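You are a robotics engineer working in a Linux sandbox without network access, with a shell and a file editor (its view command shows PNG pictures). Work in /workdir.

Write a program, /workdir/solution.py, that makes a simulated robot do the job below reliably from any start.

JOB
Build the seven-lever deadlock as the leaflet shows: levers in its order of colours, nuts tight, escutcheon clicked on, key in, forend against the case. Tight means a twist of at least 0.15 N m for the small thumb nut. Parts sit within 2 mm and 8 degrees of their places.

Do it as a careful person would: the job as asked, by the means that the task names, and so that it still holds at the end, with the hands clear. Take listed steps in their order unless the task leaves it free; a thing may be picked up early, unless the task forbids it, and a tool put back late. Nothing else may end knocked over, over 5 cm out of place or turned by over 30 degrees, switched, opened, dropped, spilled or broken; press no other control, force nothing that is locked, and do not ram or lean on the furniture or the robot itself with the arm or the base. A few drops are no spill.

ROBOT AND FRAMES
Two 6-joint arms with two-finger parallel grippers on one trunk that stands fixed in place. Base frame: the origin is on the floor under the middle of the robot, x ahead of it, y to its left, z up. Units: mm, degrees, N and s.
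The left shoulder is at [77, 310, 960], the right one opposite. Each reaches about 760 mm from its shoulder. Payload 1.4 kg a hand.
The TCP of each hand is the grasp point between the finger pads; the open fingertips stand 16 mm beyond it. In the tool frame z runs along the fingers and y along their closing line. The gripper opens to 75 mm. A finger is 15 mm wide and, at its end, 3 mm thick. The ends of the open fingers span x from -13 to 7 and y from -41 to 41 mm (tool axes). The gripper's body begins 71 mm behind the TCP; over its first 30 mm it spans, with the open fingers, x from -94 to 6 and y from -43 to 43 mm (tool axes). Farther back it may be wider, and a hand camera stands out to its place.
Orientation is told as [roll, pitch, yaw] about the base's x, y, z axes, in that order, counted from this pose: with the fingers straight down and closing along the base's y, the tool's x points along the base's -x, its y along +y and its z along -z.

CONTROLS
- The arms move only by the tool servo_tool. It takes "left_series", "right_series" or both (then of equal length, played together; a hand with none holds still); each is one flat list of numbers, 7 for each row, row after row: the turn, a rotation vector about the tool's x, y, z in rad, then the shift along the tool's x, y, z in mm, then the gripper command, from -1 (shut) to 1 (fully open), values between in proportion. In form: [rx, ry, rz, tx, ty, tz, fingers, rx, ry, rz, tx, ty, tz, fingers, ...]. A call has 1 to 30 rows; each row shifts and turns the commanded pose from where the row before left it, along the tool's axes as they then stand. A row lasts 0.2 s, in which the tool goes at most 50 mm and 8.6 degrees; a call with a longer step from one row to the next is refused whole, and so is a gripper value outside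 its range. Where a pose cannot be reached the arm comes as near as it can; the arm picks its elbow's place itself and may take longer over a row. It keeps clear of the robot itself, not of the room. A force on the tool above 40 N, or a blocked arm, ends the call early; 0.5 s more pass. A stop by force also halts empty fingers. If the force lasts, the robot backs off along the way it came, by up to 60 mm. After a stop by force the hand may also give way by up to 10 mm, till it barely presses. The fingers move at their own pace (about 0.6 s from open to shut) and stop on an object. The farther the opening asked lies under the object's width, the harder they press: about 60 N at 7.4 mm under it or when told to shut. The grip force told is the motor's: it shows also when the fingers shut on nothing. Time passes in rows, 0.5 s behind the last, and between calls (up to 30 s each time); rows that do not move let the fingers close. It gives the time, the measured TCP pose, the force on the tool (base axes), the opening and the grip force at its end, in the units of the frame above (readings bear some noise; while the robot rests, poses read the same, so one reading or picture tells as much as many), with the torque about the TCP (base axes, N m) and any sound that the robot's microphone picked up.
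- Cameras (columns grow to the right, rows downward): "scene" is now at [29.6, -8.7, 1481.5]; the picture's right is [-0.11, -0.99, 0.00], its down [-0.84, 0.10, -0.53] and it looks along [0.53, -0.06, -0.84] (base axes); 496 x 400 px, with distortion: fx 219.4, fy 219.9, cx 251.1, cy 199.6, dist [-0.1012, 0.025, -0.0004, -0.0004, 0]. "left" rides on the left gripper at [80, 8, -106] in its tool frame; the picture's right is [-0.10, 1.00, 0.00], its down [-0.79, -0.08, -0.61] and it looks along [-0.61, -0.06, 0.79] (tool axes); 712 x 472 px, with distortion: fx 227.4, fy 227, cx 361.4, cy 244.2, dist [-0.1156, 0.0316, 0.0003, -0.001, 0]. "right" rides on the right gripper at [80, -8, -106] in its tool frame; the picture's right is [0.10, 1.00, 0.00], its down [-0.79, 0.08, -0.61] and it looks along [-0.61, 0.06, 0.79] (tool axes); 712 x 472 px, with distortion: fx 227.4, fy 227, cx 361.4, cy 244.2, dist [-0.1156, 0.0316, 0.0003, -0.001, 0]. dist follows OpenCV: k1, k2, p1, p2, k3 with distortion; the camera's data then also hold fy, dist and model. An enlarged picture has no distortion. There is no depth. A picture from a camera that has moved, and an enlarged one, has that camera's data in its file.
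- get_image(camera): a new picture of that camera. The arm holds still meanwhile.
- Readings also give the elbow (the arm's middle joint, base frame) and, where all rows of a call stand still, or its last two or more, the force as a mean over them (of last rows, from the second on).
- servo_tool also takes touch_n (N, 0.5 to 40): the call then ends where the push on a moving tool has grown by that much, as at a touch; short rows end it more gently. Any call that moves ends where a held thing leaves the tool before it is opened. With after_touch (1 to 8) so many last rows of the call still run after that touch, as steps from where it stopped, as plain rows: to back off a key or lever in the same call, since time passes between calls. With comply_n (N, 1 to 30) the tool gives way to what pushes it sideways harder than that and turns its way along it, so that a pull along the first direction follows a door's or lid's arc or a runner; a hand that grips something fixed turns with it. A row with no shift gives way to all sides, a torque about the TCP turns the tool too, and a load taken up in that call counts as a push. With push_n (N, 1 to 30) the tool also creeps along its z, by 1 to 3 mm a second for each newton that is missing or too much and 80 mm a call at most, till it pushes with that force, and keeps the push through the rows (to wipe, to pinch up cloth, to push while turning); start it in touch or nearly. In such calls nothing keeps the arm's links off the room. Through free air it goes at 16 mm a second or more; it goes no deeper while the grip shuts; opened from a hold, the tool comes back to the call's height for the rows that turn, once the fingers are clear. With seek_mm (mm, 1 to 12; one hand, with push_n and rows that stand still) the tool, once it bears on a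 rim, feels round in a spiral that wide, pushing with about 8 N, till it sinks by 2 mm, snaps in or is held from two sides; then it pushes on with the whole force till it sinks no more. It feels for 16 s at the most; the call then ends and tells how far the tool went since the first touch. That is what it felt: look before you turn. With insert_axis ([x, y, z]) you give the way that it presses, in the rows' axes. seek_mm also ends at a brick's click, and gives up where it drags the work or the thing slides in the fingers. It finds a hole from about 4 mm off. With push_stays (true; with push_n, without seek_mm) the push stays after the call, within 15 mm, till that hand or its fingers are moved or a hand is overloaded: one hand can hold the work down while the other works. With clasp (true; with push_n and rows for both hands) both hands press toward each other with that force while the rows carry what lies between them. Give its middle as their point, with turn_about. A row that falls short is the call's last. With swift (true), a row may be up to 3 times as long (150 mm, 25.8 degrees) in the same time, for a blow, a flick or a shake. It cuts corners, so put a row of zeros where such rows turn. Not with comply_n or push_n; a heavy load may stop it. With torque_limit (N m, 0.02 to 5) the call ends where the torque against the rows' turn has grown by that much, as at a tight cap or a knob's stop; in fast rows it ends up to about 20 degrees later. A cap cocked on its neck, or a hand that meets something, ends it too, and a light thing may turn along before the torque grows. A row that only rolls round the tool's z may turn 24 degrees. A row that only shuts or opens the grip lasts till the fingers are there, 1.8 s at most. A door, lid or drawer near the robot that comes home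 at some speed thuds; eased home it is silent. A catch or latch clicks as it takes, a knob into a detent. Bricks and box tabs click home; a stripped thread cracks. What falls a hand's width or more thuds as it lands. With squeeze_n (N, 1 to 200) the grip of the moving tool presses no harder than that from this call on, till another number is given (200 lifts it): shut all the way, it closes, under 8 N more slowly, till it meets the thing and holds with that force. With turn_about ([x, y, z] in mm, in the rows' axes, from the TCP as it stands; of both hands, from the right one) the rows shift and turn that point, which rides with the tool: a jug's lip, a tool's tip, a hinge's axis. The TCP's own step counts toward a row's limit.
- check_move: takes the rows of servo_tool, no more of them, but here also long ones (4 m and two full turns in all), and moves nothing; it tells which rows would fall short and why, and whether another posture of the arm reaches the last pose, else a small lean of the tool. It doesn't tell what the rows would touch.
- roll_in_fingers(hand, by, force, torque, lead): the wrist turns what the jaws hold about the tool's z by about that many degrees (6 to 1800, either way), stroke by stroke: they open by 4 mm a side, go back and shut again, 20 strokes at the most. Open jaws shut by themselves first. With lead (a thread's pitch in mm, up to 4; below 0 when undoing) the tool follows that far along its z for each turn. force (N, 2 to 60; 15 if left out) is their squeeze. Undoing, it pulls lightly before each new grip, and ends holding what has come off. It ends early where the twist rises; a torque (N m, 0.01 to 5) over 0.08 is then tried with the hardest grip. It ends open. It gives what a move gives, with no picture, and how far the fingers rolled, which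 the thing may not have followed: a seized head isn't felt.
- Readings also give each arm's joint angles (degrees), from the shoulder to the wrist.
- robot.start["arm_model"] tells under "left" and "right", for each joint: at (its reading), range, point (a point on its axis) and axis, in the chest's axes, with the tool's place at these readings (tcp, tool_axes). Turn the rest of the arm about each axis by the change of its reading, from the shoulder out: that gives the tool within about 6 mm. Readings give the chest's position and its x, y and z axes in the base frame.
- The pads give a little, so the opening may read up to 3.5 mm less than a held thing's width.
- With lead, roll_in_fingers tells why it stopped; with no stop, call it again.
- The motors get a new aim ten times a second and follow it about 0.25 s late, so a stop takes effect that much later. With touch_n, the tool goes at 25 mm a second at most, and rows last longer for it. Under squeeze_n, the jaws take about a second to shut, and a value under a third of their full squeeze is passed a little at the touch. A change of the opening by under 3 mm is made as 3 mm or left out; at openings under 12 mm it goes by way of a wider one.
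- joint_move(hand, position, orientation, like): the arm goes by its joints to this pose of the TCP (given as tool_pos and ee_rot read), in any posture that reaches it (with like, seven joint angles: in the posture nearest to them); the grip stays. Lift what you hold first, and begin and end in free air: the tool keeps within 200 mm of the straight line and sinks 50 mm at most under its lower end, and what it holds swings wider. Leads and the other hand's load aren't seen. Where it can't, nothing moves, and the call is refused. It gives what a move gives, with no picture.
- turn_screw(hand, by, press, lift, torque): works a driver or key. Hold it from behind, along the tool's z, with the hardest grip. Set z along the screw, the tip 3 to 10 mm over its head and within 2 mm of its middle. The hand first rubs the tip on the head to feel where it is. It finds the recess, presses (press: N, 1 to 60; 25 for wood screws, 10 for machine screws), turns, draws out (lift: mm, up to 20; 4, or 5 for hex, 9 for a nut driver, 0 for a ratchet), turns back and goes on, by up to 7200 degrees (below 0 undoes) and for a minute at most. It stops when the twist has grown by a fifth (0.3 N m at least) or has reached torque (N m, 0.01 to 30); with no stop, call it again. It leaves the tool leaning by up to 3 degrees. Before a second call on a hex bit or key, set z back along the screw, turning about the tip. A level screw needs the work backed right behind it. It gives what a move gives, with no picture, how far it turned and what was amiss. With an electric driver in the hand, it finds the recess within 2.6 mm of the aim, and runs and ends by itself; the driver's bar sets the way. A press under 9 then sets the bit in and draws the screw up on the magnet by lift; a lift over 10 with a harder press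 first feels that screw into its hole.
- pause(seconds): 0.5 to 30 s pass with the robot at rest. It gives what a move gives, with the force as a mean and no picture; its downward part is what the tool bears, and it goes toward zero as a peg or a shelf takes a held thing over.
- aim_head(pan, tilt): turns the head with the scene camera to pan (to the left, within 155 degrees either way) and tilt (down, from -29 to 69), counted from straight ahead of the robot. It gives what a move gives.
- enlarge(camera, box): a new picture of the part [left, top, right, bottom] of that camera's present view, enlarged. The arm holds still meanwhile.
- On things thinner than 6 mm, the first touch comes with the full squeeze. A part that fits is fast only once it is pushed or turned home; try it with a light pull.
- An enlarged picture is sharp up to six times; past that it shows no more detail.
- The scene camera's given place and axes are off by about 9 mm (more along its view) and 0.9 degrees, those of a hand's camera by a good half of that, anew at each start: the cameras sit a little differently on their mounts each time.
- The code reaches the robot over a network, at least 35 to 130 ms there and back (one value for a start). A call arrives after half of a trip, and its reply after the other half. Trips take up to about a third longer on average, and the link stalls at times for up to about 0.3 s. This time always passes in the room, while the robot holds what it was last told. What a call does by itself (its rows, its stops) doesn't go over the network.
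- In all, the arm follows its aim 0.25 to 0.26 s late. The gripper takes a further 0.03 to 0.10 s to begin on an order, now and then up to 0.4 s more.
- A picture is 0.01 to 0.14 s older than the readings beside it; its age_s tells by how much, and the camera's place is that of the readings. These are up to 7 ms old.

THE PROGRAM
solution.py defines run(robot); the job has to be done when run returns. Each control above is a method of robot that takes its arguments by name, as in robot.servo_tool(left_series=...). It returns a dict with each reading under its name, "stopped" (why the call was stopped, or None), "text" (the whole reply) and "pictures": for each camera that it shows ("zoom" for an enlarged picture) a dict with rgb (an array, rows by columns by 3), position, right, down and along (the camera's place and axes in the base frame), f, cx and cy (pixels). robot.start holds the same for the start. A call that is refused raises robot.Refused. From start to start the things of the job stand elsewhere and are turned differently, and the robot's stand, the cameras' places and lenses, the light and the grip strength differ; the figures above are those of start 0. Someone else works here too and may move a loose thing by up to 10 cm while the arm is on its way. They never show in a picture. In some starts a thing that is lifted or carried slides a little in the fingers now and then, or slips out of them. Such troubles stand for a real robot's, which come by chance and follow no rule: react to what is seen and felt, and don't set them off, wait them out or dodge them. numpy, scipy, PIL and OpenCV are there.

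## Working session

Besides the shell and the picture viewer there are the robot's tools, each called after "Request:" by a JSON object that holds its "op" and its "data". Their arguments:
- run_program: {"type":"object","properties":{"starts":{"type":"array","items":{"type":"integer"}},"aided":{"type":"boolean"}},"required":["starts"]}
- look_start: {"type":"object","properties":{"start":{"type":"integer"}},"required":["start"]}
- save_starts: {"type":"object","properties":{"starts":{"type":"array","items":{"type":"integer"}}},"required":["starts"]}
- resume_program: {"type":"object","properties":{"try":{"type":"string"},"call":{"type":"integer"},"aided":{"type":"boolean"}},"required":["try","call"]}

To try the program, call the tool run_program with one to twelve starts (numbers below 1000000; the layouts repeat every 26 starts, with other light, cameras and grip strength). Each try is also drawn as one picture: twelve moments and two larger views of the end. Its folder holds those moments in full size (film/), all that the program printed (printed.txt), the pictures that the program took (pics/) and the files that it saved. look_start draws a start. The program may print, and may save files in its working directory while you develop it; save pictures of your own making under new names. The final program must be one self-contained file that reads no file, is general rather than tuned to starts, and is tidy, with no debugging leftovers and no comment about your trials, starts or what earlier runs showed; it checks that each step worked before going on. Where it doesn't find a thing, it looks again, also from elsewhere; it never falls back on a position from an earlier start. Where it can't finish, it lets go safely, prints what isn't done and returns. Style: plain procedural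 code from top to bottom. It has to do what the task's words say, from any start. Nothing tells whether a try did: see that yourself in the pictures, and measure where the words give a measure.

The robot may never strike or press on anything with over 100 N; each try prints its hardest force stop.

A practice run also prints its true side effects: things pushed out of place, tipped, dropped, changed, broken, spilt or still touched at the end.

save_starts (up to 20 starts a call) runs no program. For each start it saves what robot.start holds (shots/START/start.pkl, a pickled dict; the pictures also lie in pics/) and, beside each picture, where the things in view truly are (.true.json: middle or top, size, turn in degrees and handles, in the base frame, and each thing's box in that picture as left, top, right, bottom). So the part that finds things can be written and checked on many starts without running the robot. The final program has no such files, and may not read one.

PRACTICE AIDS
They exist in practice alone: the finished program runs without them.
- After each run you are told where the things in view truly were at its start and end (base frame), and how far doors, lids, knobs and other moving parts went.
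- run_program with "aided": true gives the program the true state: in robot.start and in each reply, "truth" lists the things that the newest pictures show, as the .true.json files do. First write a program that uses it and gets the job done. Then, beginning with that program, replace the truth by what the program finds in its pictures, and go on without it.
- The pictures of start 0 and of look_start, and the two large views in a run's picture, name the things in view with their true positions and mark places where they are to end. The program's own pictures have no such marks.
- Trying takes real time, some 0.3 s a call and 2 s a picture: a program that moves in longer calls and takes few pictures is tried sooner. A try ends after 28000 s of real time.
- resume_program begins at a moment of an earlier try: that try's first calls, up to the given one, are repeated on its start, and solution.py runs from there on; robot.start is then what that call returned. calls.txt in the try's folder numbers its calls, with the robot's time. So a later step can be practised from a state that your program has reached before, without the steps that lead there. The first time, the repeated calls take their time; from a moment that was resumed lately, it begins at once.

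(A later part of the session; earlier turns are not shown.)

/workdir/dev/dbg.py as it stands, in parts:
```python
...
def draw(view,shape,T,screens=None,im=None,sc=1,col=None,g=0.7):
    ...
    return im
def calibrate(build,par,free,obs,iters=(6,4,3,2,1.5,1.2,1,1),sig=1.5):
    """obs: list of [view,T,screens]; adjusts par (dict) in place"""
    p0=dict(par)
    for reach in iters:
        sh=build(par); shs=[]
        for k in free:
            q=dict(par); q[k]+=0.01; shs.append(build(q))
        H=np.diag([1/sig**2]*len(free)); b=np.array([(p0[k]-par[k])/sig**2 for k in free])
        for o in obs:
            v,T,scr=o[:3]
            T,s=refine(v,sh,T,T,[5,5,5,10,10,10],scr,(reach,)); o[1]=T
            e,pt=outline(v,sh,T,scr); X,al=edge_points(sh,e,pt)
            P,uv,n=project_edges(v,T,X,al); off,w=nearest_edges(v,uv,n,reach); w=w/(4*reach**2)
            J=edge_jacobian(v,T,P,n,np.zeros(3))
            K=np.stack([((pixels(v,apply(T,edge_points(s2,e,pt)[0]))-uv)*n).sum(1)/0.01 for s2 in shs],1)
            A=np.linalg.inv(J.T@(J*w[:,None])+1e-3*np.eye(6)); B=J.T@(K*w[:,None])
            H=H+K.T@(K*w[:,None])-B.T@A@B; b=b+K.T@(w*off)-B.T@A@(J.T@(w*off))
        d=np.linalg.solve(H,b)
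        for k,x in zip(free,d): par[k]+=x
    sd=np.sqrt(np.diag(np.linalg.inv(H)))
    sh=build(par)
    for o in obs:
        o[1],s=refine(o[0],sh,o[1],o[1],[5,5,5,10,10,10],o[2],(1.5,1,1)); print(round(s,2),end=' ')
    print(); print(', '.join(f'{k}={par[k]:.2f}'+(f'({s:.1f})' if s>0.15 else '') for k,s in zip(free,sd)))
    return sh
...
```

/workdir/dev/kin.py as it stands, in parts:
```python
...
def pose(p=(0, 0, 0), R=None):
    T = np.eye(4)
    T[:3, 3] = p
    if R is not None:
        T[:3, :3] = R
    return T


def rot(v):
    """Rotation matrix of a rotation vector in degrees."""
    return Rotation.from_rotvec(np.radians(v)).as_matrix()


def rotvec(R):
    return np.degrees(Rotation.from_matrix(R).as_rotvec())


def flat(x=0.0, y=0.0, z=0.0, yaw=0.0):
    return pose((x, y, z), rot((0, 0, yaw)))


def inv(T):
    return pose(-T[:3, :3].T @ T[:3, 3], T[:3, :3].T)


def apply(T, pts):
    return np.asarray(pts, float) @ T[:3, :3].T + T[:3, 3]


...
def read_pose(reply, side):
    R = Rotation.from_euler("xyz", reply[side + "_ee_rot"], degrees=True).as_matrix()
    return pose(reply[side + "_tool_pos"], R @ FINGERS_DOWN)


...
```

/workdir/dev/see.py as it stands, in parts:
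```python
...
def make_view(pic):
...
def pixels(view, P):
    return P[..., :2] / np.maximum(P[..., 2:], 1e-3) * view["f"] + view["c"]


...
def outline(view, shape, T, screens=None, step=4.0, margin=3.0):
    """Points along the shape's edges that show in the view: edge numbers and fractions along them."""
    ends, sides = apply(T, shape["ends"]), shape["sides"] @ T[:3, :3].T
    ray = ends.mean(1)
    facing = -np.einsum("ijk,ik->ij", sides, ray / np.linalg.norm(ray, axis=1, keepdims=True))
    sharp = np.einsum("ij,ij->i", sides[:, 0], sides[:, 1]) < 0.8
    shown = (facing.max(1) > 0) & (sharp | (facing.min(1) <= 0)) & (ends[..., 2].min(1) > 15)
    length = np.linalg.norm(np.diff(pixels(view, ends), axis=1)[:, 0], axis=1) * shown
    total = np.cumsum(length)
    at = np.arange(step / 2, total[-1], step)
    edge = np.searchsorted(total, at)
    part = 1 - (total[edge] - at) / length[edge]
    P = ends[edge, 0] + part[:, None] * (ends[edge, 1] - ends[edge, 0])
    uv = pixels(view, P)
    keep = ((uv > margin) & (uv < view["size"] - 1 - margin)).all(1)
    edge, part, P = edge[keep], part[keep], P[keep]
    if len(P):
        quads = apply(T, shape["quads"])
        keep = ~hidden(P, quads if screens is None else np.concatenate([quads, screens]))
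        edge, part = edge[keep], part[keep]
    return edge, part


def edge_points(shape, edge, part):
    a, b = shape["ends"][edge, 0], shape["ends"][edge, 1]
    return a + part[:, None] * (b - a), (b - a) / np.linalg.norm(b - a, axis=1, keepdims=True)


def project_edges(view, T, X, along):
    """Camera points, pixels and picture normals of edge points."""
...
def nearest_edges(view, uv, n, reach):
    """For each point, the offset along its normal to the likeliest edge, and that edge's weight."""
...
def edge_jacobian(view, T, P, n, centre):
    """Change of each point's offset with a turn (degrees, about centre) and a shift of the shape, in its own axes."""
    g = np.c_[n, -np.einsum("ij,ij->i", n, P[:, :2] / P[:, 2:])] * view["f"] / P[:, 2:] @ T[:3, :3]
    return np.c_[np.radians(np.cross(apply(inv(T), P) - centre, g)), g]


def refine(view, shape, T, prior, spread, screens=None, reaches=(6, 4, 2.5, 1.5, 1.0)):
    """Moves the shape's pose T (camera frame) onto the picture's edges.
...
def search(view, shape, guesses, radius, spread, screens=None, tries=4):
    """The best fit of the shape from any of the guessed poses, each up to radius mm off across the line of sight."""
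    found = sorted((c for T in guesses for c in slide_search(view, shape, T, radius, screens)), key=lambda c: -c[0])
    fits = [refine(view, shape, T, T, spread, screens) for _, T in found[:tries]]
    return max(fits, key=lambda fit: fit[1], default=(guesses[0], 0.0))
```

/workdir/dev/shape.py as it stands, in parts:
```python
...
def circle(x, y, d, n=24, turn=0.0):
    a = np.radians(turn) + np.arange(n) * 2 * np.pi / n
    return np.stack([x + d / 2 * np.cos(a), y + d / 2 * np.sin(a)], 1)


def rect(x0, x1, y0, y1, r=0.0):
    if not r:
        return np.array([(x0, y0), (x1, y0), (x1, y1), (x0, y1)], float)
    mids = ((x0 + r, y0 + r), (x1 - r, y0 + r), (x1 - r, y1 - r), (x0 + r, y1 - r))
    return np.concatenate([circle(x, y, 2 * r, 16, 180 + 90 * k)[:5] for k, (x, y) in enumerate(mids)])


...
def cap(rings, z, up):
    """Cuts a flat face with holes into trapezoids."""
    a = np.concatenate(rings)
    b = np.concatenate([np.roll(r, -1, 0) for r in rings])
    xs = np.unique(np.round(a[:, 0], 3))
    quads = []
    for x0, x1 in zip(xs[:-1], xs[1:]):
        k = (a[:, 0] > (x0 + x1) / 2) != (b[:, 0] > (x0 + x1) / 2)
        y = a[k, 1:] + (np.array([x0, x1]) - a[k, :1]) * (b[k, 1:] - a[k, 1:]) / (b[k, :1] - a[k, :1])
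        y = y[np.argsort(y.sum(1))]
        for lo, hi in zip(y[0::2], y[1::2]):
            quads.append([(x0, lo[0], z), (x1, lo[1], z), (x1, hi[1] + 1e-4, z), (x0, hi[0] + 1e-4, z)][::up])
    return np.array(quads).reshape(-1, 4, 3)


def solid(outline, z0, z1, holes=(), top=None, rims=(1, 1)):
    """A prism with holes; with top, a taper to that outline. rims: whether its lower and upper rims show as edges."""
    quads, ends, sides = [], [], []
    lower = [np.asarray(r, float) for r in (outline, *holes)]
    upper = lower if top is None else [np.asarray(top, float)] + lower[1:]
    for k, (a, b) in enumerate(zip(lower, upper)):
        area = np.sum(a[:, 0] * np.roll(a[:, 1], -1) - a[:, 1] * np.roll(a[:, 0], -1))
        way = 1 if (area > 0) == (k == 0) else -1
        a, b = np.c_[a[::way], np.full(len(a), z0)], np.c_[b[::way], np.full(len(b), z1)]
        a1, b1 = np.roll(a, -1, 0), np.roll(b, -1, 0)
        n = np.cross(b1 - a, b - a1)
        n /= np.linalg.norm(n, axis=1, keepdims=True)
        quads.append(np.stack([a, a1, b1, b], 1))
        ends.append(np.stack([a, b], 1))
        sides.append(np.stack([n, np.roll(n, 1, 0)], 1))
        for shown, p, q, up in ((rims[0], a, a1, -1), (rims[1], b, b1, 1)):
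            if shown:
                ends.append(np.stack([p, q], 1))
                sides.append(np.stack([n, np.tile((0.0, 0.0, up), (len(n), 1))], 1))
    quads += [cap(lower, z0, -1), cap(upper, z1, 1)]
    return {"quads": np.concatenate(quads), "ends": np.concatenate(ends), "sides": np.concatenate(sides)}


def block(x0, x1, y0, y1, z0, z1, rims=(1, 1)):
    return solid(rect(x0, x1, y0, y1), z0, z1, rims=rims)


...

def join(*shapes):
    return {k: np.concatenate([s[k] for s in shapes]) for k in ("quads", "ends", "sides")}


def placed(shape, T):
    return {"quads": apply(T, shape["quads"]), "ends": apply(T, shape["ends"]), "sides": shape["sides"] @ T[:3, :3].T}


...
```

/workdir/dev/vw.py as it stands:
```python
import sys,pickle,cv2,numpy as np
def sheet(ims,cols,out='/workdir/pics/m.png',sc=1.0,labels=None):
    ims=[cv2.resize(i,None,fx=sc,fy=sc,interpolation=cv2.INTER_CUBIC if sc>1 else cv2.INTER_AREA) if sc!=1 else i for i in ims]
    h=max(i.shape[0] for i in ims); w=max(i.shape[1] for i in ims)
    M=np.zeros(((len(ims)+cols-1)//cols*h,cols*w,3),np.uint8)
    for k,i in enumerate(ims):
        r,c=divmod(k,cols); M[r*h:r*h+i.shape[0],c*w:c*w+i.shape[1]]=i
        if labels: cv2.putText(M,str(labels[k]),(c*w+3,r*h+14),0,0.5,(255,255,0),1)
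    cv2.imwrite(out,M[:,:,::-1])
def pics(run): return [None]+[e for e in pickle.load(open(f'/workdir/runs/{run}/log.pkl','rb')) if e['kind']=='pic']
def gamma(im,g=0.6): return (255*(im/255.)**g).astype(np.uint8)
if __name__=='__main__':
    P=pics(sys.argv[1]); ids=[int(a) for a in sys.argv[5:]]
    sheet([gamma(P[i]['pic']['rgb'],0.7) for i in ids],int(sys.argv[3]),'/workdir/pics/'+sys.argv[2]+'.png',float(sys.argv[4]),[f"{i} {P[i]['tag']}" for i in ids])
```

View /workdir/pics/m.png

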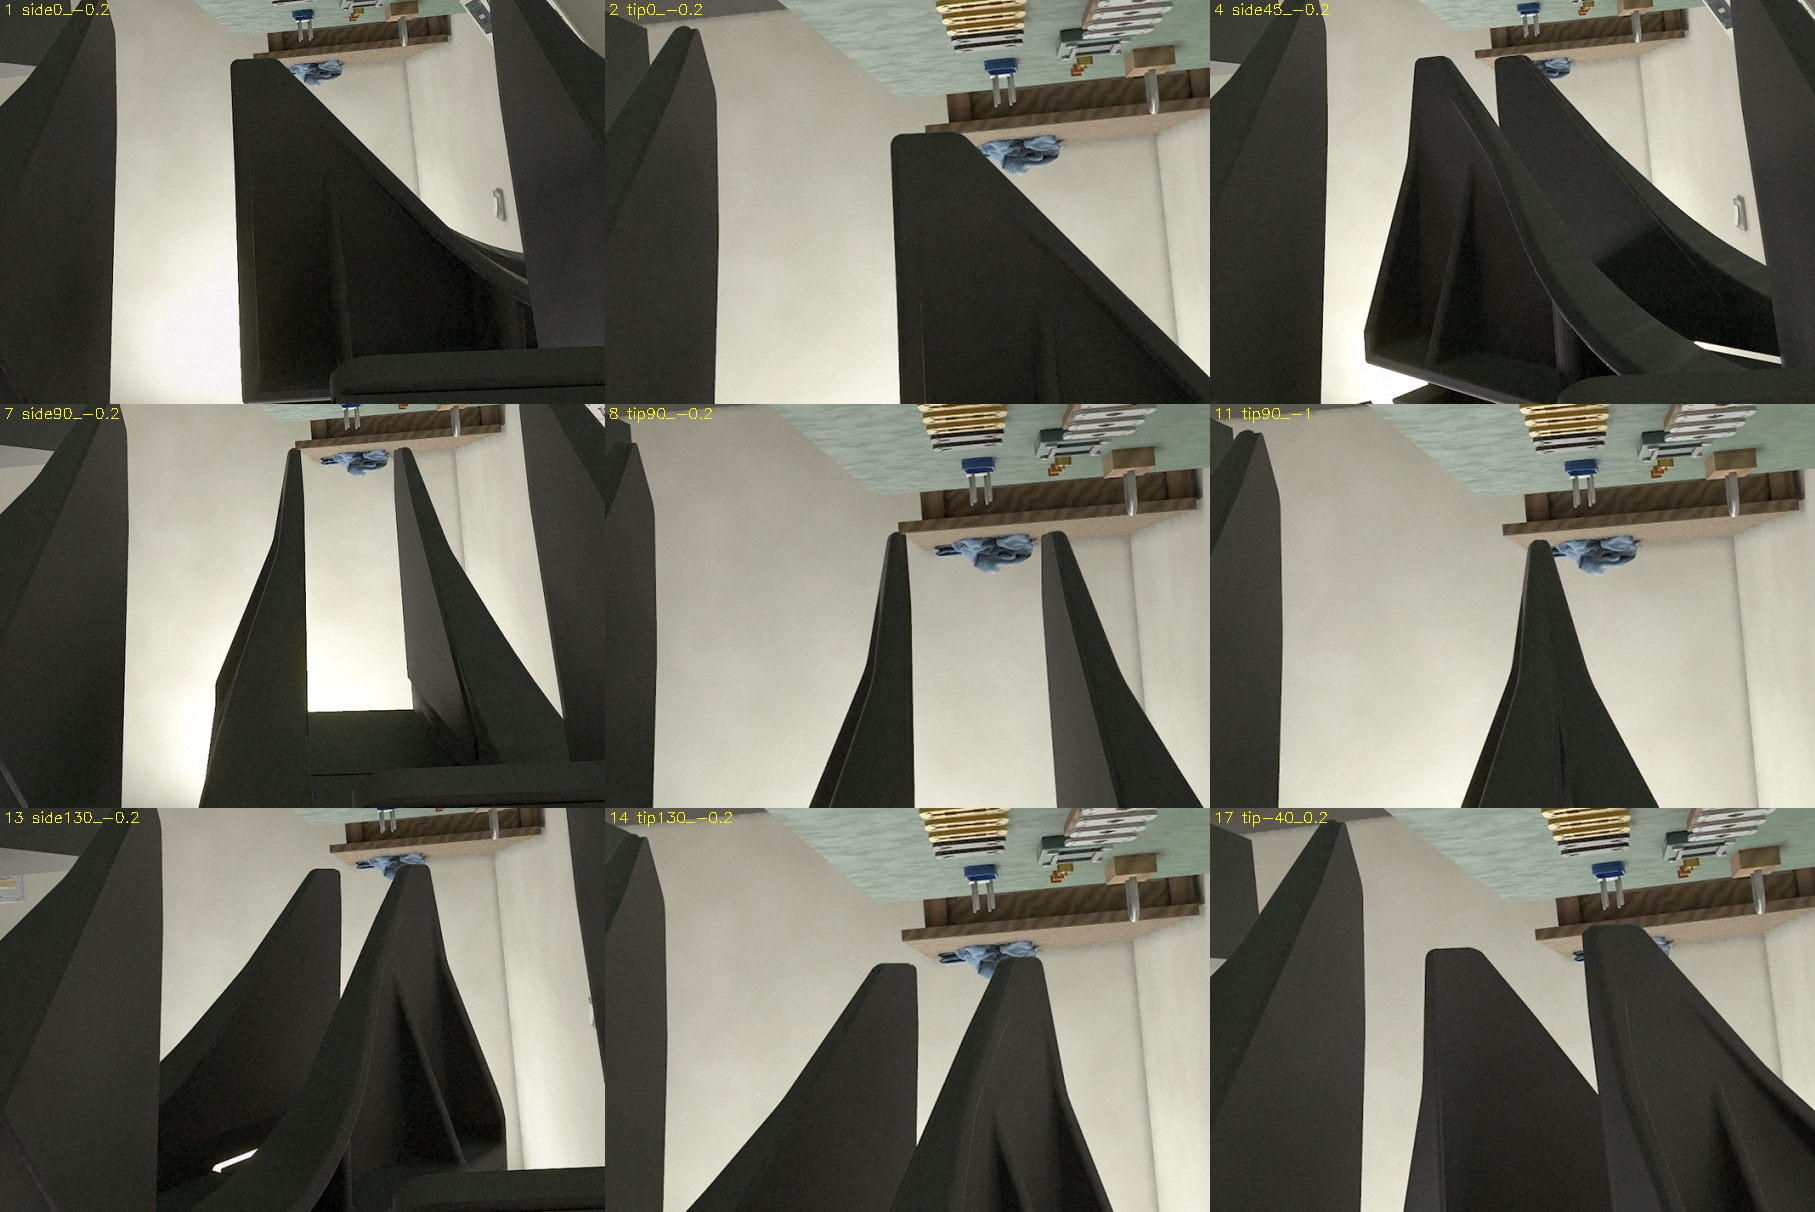

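```bash
cd /workdir
python3 - <<'E'
import re
s=open('/workdir/dev/shape.py').read()
a=s.index('def solid('); b=s.index('def block(')
s=s[:a]+'''def loft(levels, holes=(), foot=True):
    """A solid through the (height, outline) levels, with straight holes; foot: whether its lowest rim shows as an edge."""
    quads, ends, sides = [], [], []
    (z0, lowest), (z1, highest) = levels[0], levels[-1]
    for k, rings in enumerate([levels] + [[(z0, h), (z1, h)] for h in holes]):
        p = np.asarray(rings[0][1], float)
        way = 1 if (np.sum(p[:, 0] * np.roll(p[:, 1], -1) - p[:, 1] * np.roll(p[:, 0], -1)) > 0) == (k == 0) else -1
        rings = [np.c_[np.asarray(r, float)[::way], np.full(len(r), z)] for z, r in rings]
        below = np.tile((0.0, 0.0, -1.0), (len(p), 1))
        for i, a in enumerate(rings):
            n = np.tile((0.0, 0.0, 1.0), (len(p), 1))
            if i + 1 < len(rings):
                b = rings[i + 1]
                n = np.cross(np.roll(b, -1, 0) - a, b - np.roll(a, -1, 0))
                n /= np.linalg.norm(n, axis=1, keepdims=True)
                quads.append(np.stack([a, np.roll(a, -1, 0), np.roll(b, -1, 0), b], 1))
                ends.append(np.stack([a, b], 1))
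                sides.append(np.stack([n, np.roll(n, 1, 0)], 1))
            if i or foot:
                ends.append(np.stack([a, np.roll(a, -1, 0)], 1))
                sides.append(np.stack([n, below], 1))
            below = n
    quads += [cap([lowest, *holes], z0, -1), cap([highest, *holes], z1, 1)]
    return {"quads": np.concatenate(quads), "ends": np.concatenate(ends), "sides": np.concatenate(sides)}


def solid(outline, z0, z1, holes=(), foot=True):
    return loft([(z0, outline), (z1, outline)], holes, foot)


def block(x0, x1, y0, y1, z0, z1, foot=True):
    return solid(rect(x0, x1, y0, y1), z0, z1, foot=foot)


def pin(x, y, d, z0, z1, tip, taper):
    return loft([(z0, circle(x, y, d)), (z1 - taper, circle(x, y, d)), (z1, circle(x, y, tip))])


def cushion(x0, x1, y0, y1, z0, z1, r):
    """A block with rounded edges."""
    steps = ((z0, 0), (z1 - r, 0), (z1 - 0.5 * r, 0.134 * r), (z1 - 0.134 * r, 0.5 * r), (z1, 0.95 * r))
    return loft([(z, rect(x0 + e, x1 - e, y0 + e, y1 - e, r - e)) for z, e in steps])


'''+s[s.index('def join('):]
s=s.replace("    a = np.concatenate(rings)\n","    a = np.concatenate(rings).astype(float)\n")
open('/workdir/dev/shape.py','w').write(s)
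E
cat > dev/f1.py <<'E'
import sys; sys.path.insert(0,'/workdir/dev')
from dbg import *
import pickle
def finger(p):
    g=type('P',(),p)
    lv=[(-52,rect(g.b4,g.f4,g.i4,g.t4)),(g.z3,rect(g.b3,g.f3,g.i3,g.t3)),(g.z2,rect(g.b2,6.5,0,g.t2)),(g.z1,rect(g.b1,6.5,0,g.t1)),(16,rect(g.b0,g.f0,g.i0,g.t0))]
    return loft(lv,foot=False)
def fingers(p,o):
    f=finger(p); M=np.diag([1.,-1,1,1]); a=placed(f,flat(0,o/2+p['off']))
    b=placed(a,M); b['quads']=b['quads'][:,::-1]
    return join(a,b)
par=dict(b4=-66,f4=6.5,i4=1,t4=22,z3=-35,b3=-45,f3=6.5,i3=0.5,t3=16,z2=-6,b2=-20,t2=6.5,z1=14.5,b1=-3.5,t1=2.5,b0=-1.5,f0=5.7,i0=0.3,t0=1.8,off=0)
if __name__=='__main__':
    P=pics('007_start4');Q=pics('006_start4')
    obs=[];O=[]
    for e in [P[i] for i in (1,2,4,5,7,8,10,11,13,14,16,17)]+[Q[i] for i in (2,4,6,8)]:
        v=make_view(e['pic']); T=inv(v['pose'])@read_pose(e['r'],'right'); o=e['r']['right_opening']
        sh=fingers(par,o)
        Ts=[T@pose(R=rot((a,b,0))) for a in (-3,0,3) for b in (-3,0,3)] if e['cam']=='left' else [T]
        T,s=search(v,sh,Ts,20 if e['cam']=='left' else 8,[3,3,3,10,10,10] if e['cam']=='left' else [.5,.5,.5,4,4,4]); print(e['tag'],o,round(s,2))
        obs.append([v,T,None]);O.append(o)
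    # one model with a copy of the fingers for each opening, far apart
    os=sorted(set(O))
    def build(p): return join(*[placed(fingers(p,o),flat(0,0,-5000*k)) for k,o in enumerate(os)])
    sheet([draw(v,fingers(par,o),T,g=0.5) for (v,T,_),o in zip(obs,O)],4,sc=0.65)
    pickle.dump(([o[1] for o in obs]),open('/workdir/dev/fing.pkl','wb'))
E
python3 dev/f1.py
```

```text
side0_-0.2 29.5 0.62
tip0_-0.2 29.5 0.73
side45_-0.2 29.5 0.34
tip45_-0.2 29.5 0.35
side90_-0.2 29.5 0.47
tip90_-0.2 29.5 0.45
side90_-1 0.0 0.38
tip90_-1 0.0 0.37
side130_-0.2 30.0 0.27
tip130_-0.2 30.0 0.28
side-40_0.2 45.0 0.36
tip-40_0.2 45.0 0.27
fingerz1 75.0 0.33
fingerz0.2 45.0 0.37
fingerz-0.4 23.0 0.44
fingerz-1 0.0 0.37
```

View /workdir/pics/m.png

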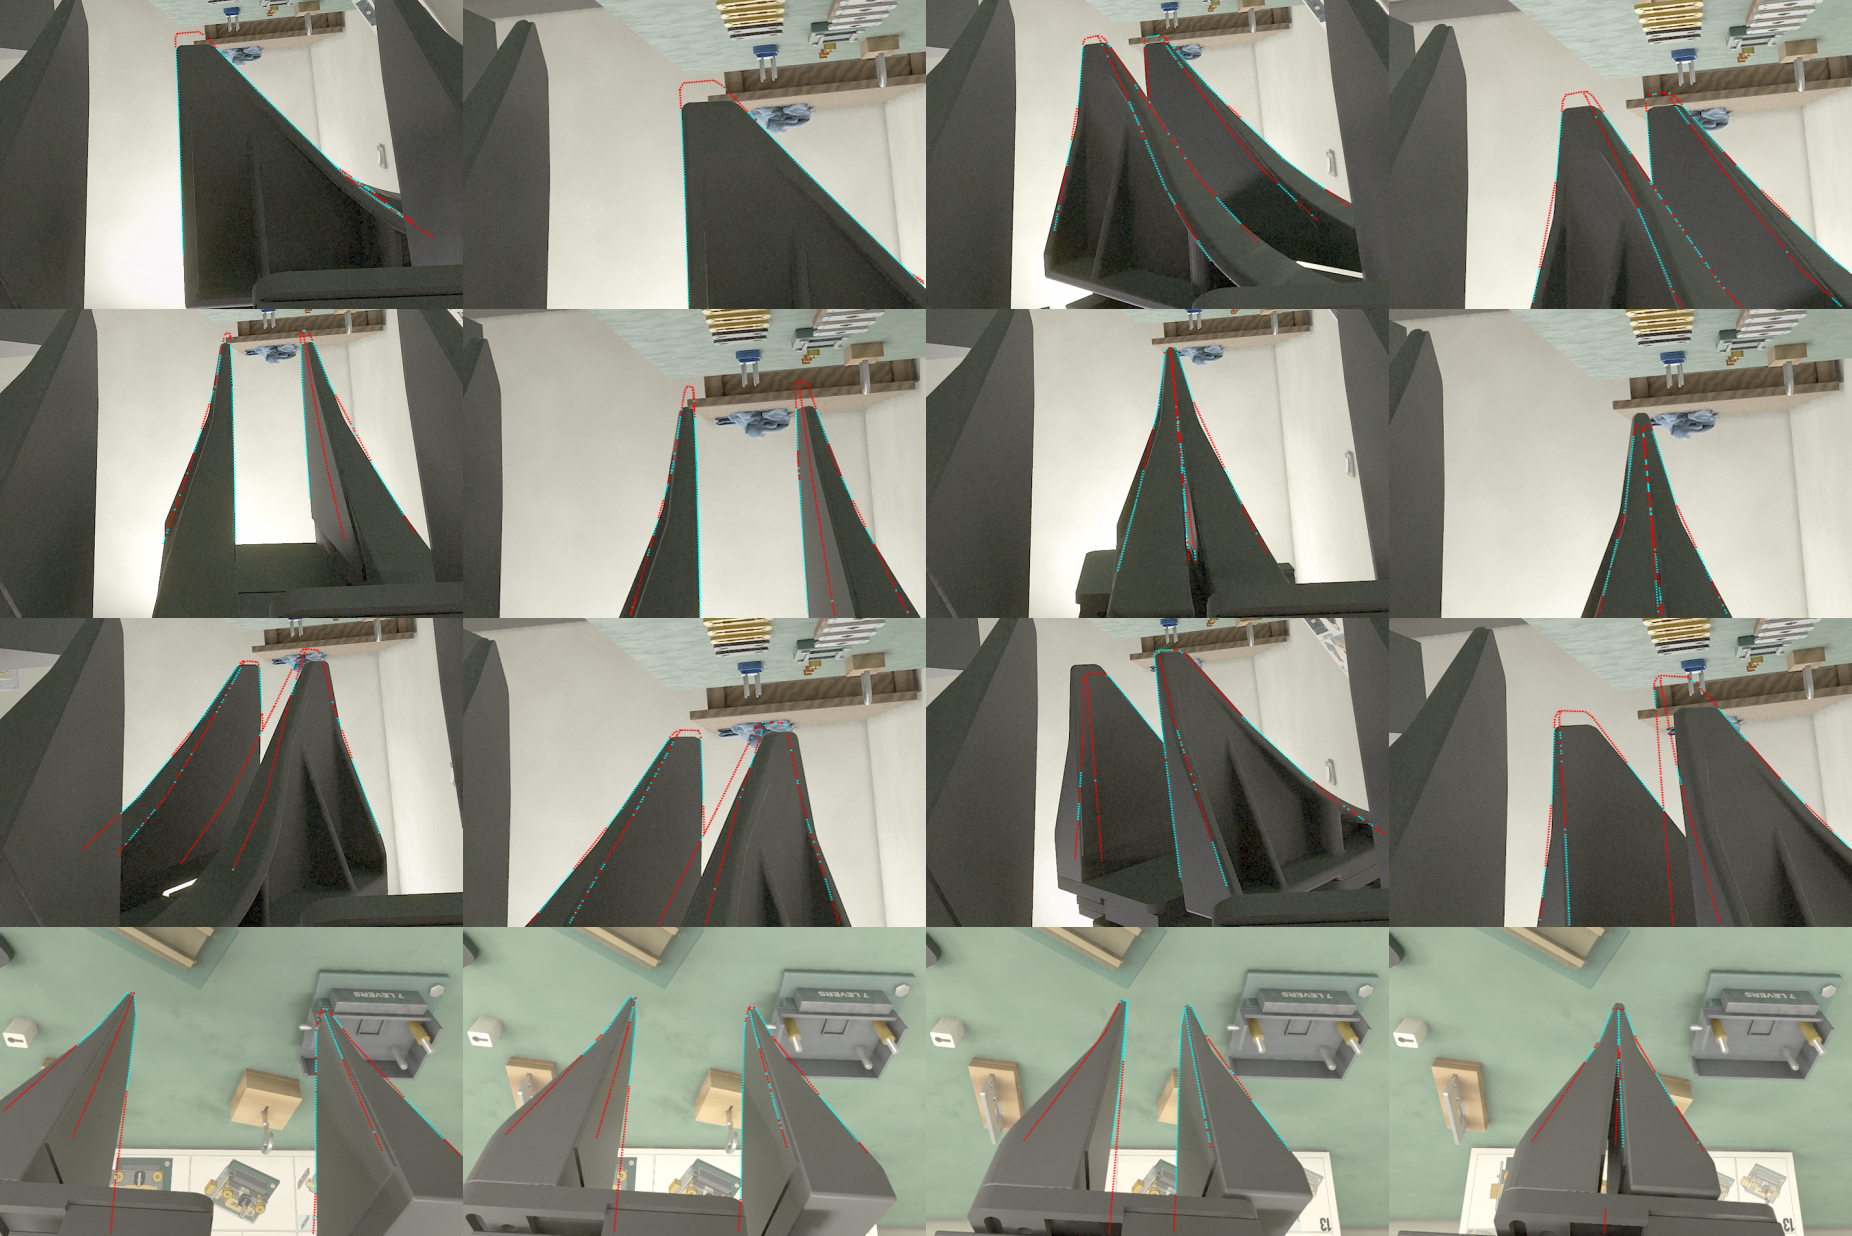

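```bash
cd /workdir; python3 - <<'E'
s=open('/workdir/dev/see.py').read()
s=s.replace('sides[:, 0], sides[:, 1]) < 0.8','sides[:, 0], sides[:, 1]) < shape.get("crease", 0.8)')
open('/workdir/dev/see.py','w').write(s)
s=open('/workdir/dev/dbg.py').read()
a=s.index('def calibrate'); b=s.index('def pnp')
s=s[:a]+'''def calibrate(build,par,free,obs,iters=(6,4,3,2,1.5,1.2,1,1),sig=1.5,spread=(5,5,5,10,10,10)):
    """obs: list of [view,T,screens(,key)]; adjusts par (dict) in place"""
    p0=dict(par); keys={o[3] if len(o)>3 else None for o in obs}; pri=[o[1] for o in obs]
    mk=lambda p:{k:(build(p) if k is None else build(p,k)) for k in keys}
    for reach in iters:
        SH=mk(par); SHS=[mk({**par,k:par[k]+0.01}) for k in free]
        H=np.diag([1/sig**2]*len(free)); b=np.array([(p0[k]-par[k])/sig**2 for k in free])
        for o,pr in zip(obs,pri):
            v,T,scr=o[:3]; key=o[3] if len(o)>3 else None; sh=SH[key]
            T,s=refine(v,sh,T,pr,spread,scr,(reach,)); o[1]=T
            e,pt=outline(v,sh,T,scr); X,al=edge_points(sh,e,pt)
            if len(X)<20: continue
            P,uv,n=project_edges(v,T,X,al); off,w=nearest_edges(v,uv,n,reach); w=w/(4*reach**2)
            J=edge_jacobian(v,T,P,n,np.zeros(3))
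            K=np.stack([((pixels(v,apply(T,edge_points(s2[key],e,pt)[0]))-uv)*n).sum(1)/0.01 for s2 in SHS],1)
            A=np.linalg.inv(J.T@(J*w[:,None])+np.diag(1/np.array(spread,float)**2)); B=J.T@(K*w[:,None])
            H=H+K.T@(K*w[:,None])-B.T@A@B; b=b+K.T@(w*off)-B.T@A@(J.T@(w*off))
        d=np.linalg.solve(H,b)
        for k,x in zip(free,d): par[k]+=x
    sd=np.sqrt(np.diag(np.linalg.inv(H)))
    SH=mk(par)
    for o in obs:
        o[1],s=refine(o[0],SH[o[3] if len(o)>3 else None],o[1],o[1],spread,o[2],(1.5,1,1)); print(round(s,2),end=' ')
    print(); print(', '.join(f'{k}={par[k]:.2f}'+(f'({s:.1f})' if s>0.15 else '') for k,s in zip(free,sd)))
    return SH.get(None,SH)
'''+s[b:]
open('/workdir/dev/dbg.py','w').write(s)
E
cat > dev/f1.py <<'E'
import sys; sys.path.insert(0,'/workdir/dev')
from dbg import *
import pickle
def finger(p):
    g=type('P',(),p)
    def sec(b,f,i,t,tb=None,ib=None): return [(b,i if ib is None else ib),(f,i),(f,t),(b,t if tb is None else tb)]
    lv=[(-48,sec(g.b4,g.f4,g.i4,g.t4,g.tb4,g.ib4)),(-32,sec(g.b3,g.f3,g.i3,g.t3,g.tb3,g.ib3)),(g.z2,sec(g.b2,6.5,0,g.t2,g.tb2,g.ib2)),(7,sec(g.b5,g.f5,0,g.t5,g.tb5,0)),(g.z1,sec(g.b1,g.f1,g.i1,g.t1,g.tb1,g.ib1)),(16,sec(g.b0,g.f0,g.i0,g.t0))]
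    return loft(lv,foot=False)
def fingers(p,o):
    f=finger(p); M=np.diag([1.,-1,1,1]); a=placed(f,flat(0,o/2+p['off']))
    b=placed(a,M); b['quads']=b['quads'][:,::-1]
    return {**join(a,b),'crease':-2}
par=dict(b4=-64,f4=6.5,i4=1,t4=22,tb4=22,ib4=1,b3=-45,f3=6.5,i3=0.5,t3=16,tb3=16,ib3=.5,z2=-7,b2=-23.5,t2=6.0,tb2=6,ib2=0,b5=-12,f5=6.5,t5=4,tb5=4,z1=14.8,b1=-5.7,f1=6.5,i1=0.3,ib1=0.3,t1=2.7,tb1=2.7,b0=-3.8,f0=5.5,i0=0.8,t0=2.0,off=0)
if __name__=='__main__':
    P=pics('007_start4');Q=pics('006_start4')
    obs=[]
    for e in [P[i] for i in (1,2,4,5,7,8,10,11,13,14,16,17)]+[Q[i] for i in (2,4,6,8)]:
        v=make_view(e['pic']); T=inv(v['pose'])@read_pose(e['r'],'right'); o=e['r']['right_opening']
        sh=fingers(par,o)
        Ts=[T@pose(R=rot((a,b,c))) for a in (-3,0,3) for b in (-3,0,3) for c in (-4,0,4)] if e['cam']=='left' else [T]
        T1,s=search(v,sh,Ts,20 if e['cam']=='left' else 8,[2,2,2,5,5,5] if e['cam']=='left' else [.5,.5,.5,4,4,4],tries=10)
        obs.append([v,T1,None,o,T])
    SH=calibrate(fingers,par,list(par),obs,iters=(6,6,5,4,4,3,3,2,2,1.5,1.2,1,1),spread=(1,1,1,4,4,4))
    for o in obs:
        D=inv(o[4])@o[1]; print(D[:3,3],rotvec(D[:3,:3]))
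    sheet([draw(o[0],SH[o[3]],o[1],g=0.5) for o in obs],4,sc=0.55)
    pickle.dump(par,open('/workdir/dev/fing.pkl','wb'))
E
python3 dev/f1.py
```

```text
0.81 0.89 0.76 0.82 0.73 0.69 0.56 0.7 0.78 0.9 0.86 0.85 0.84 0.84 0.85 0.73 
b4=-65.97(0.6), f4=6.56(0.2), i4=0.88, t4=23.52(0.2), tb4=21.26(0.3), ib4=2.50(0.3), b3=-46.00(0.3), f3=6.49, i3=0.59, t3=16.63, tb3=15.04(0.2), ib3=1.97, z2=-10.62(0.3), b2=-27.80(0.3), t2=7.34, tb2=6.58, ib2=0.67, b5=-12.88, f5=6.53, t5=3.91, tb5=3.72, z1=15.16, b1=-5.60(0.2), f1=6.16, i1=-0.09, ib1=-0.03, t1=2.51, tb1=2.51(0.2), b0=-3.05(0.4), f0=4.99(0.4), i0=0.64(0.5), t0=2.29(0.3), off=-0.08
[-6.61  8.79 -0.51] [3.03 1.23 0.45]
[-7.    8.55 -0.67] [ 3.4   1.33 -0.67]
[-6.24  2.96  0.01] [0.36 1.33 3.62]
[-6.62  3.19 -0.05] [0.42 1.43 3.73]
[ 6.18 -5.48  3.58] [-0.84  4.09 -0.43]
[ 6.47 -5.54  4.49] [-0.92  3.21 -0.46]
[-0.23 -2.85 -6.57] [-1.74 -0.68  5.36]
[ 1.   -2.9  -3.59] [-2.62 -0.55  2.74]
[-2.04 -7.03 -1.75] [0.45 2.4  5.28]
[-2.43 -7.55 -1.74] [0.45 2.42 5.2 ]
[-0.28  8.32 -0.36] [-0.44  1.2   5.56]
[-0.15  8.59 -0.48] [-0.34  1.01  5.38]
[ 5.   -2.88 -3.47] [-0.32  1.45  0.38]
[ 5.32 -2.91 -4.05] [-0.37  1.67  0.16]
[ 5.72 -2.83 -5.07] [-0.4   1.86  0.23]
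[ 1.38 -2.63 -1.87] [-0.12  1.3   1.53]
```

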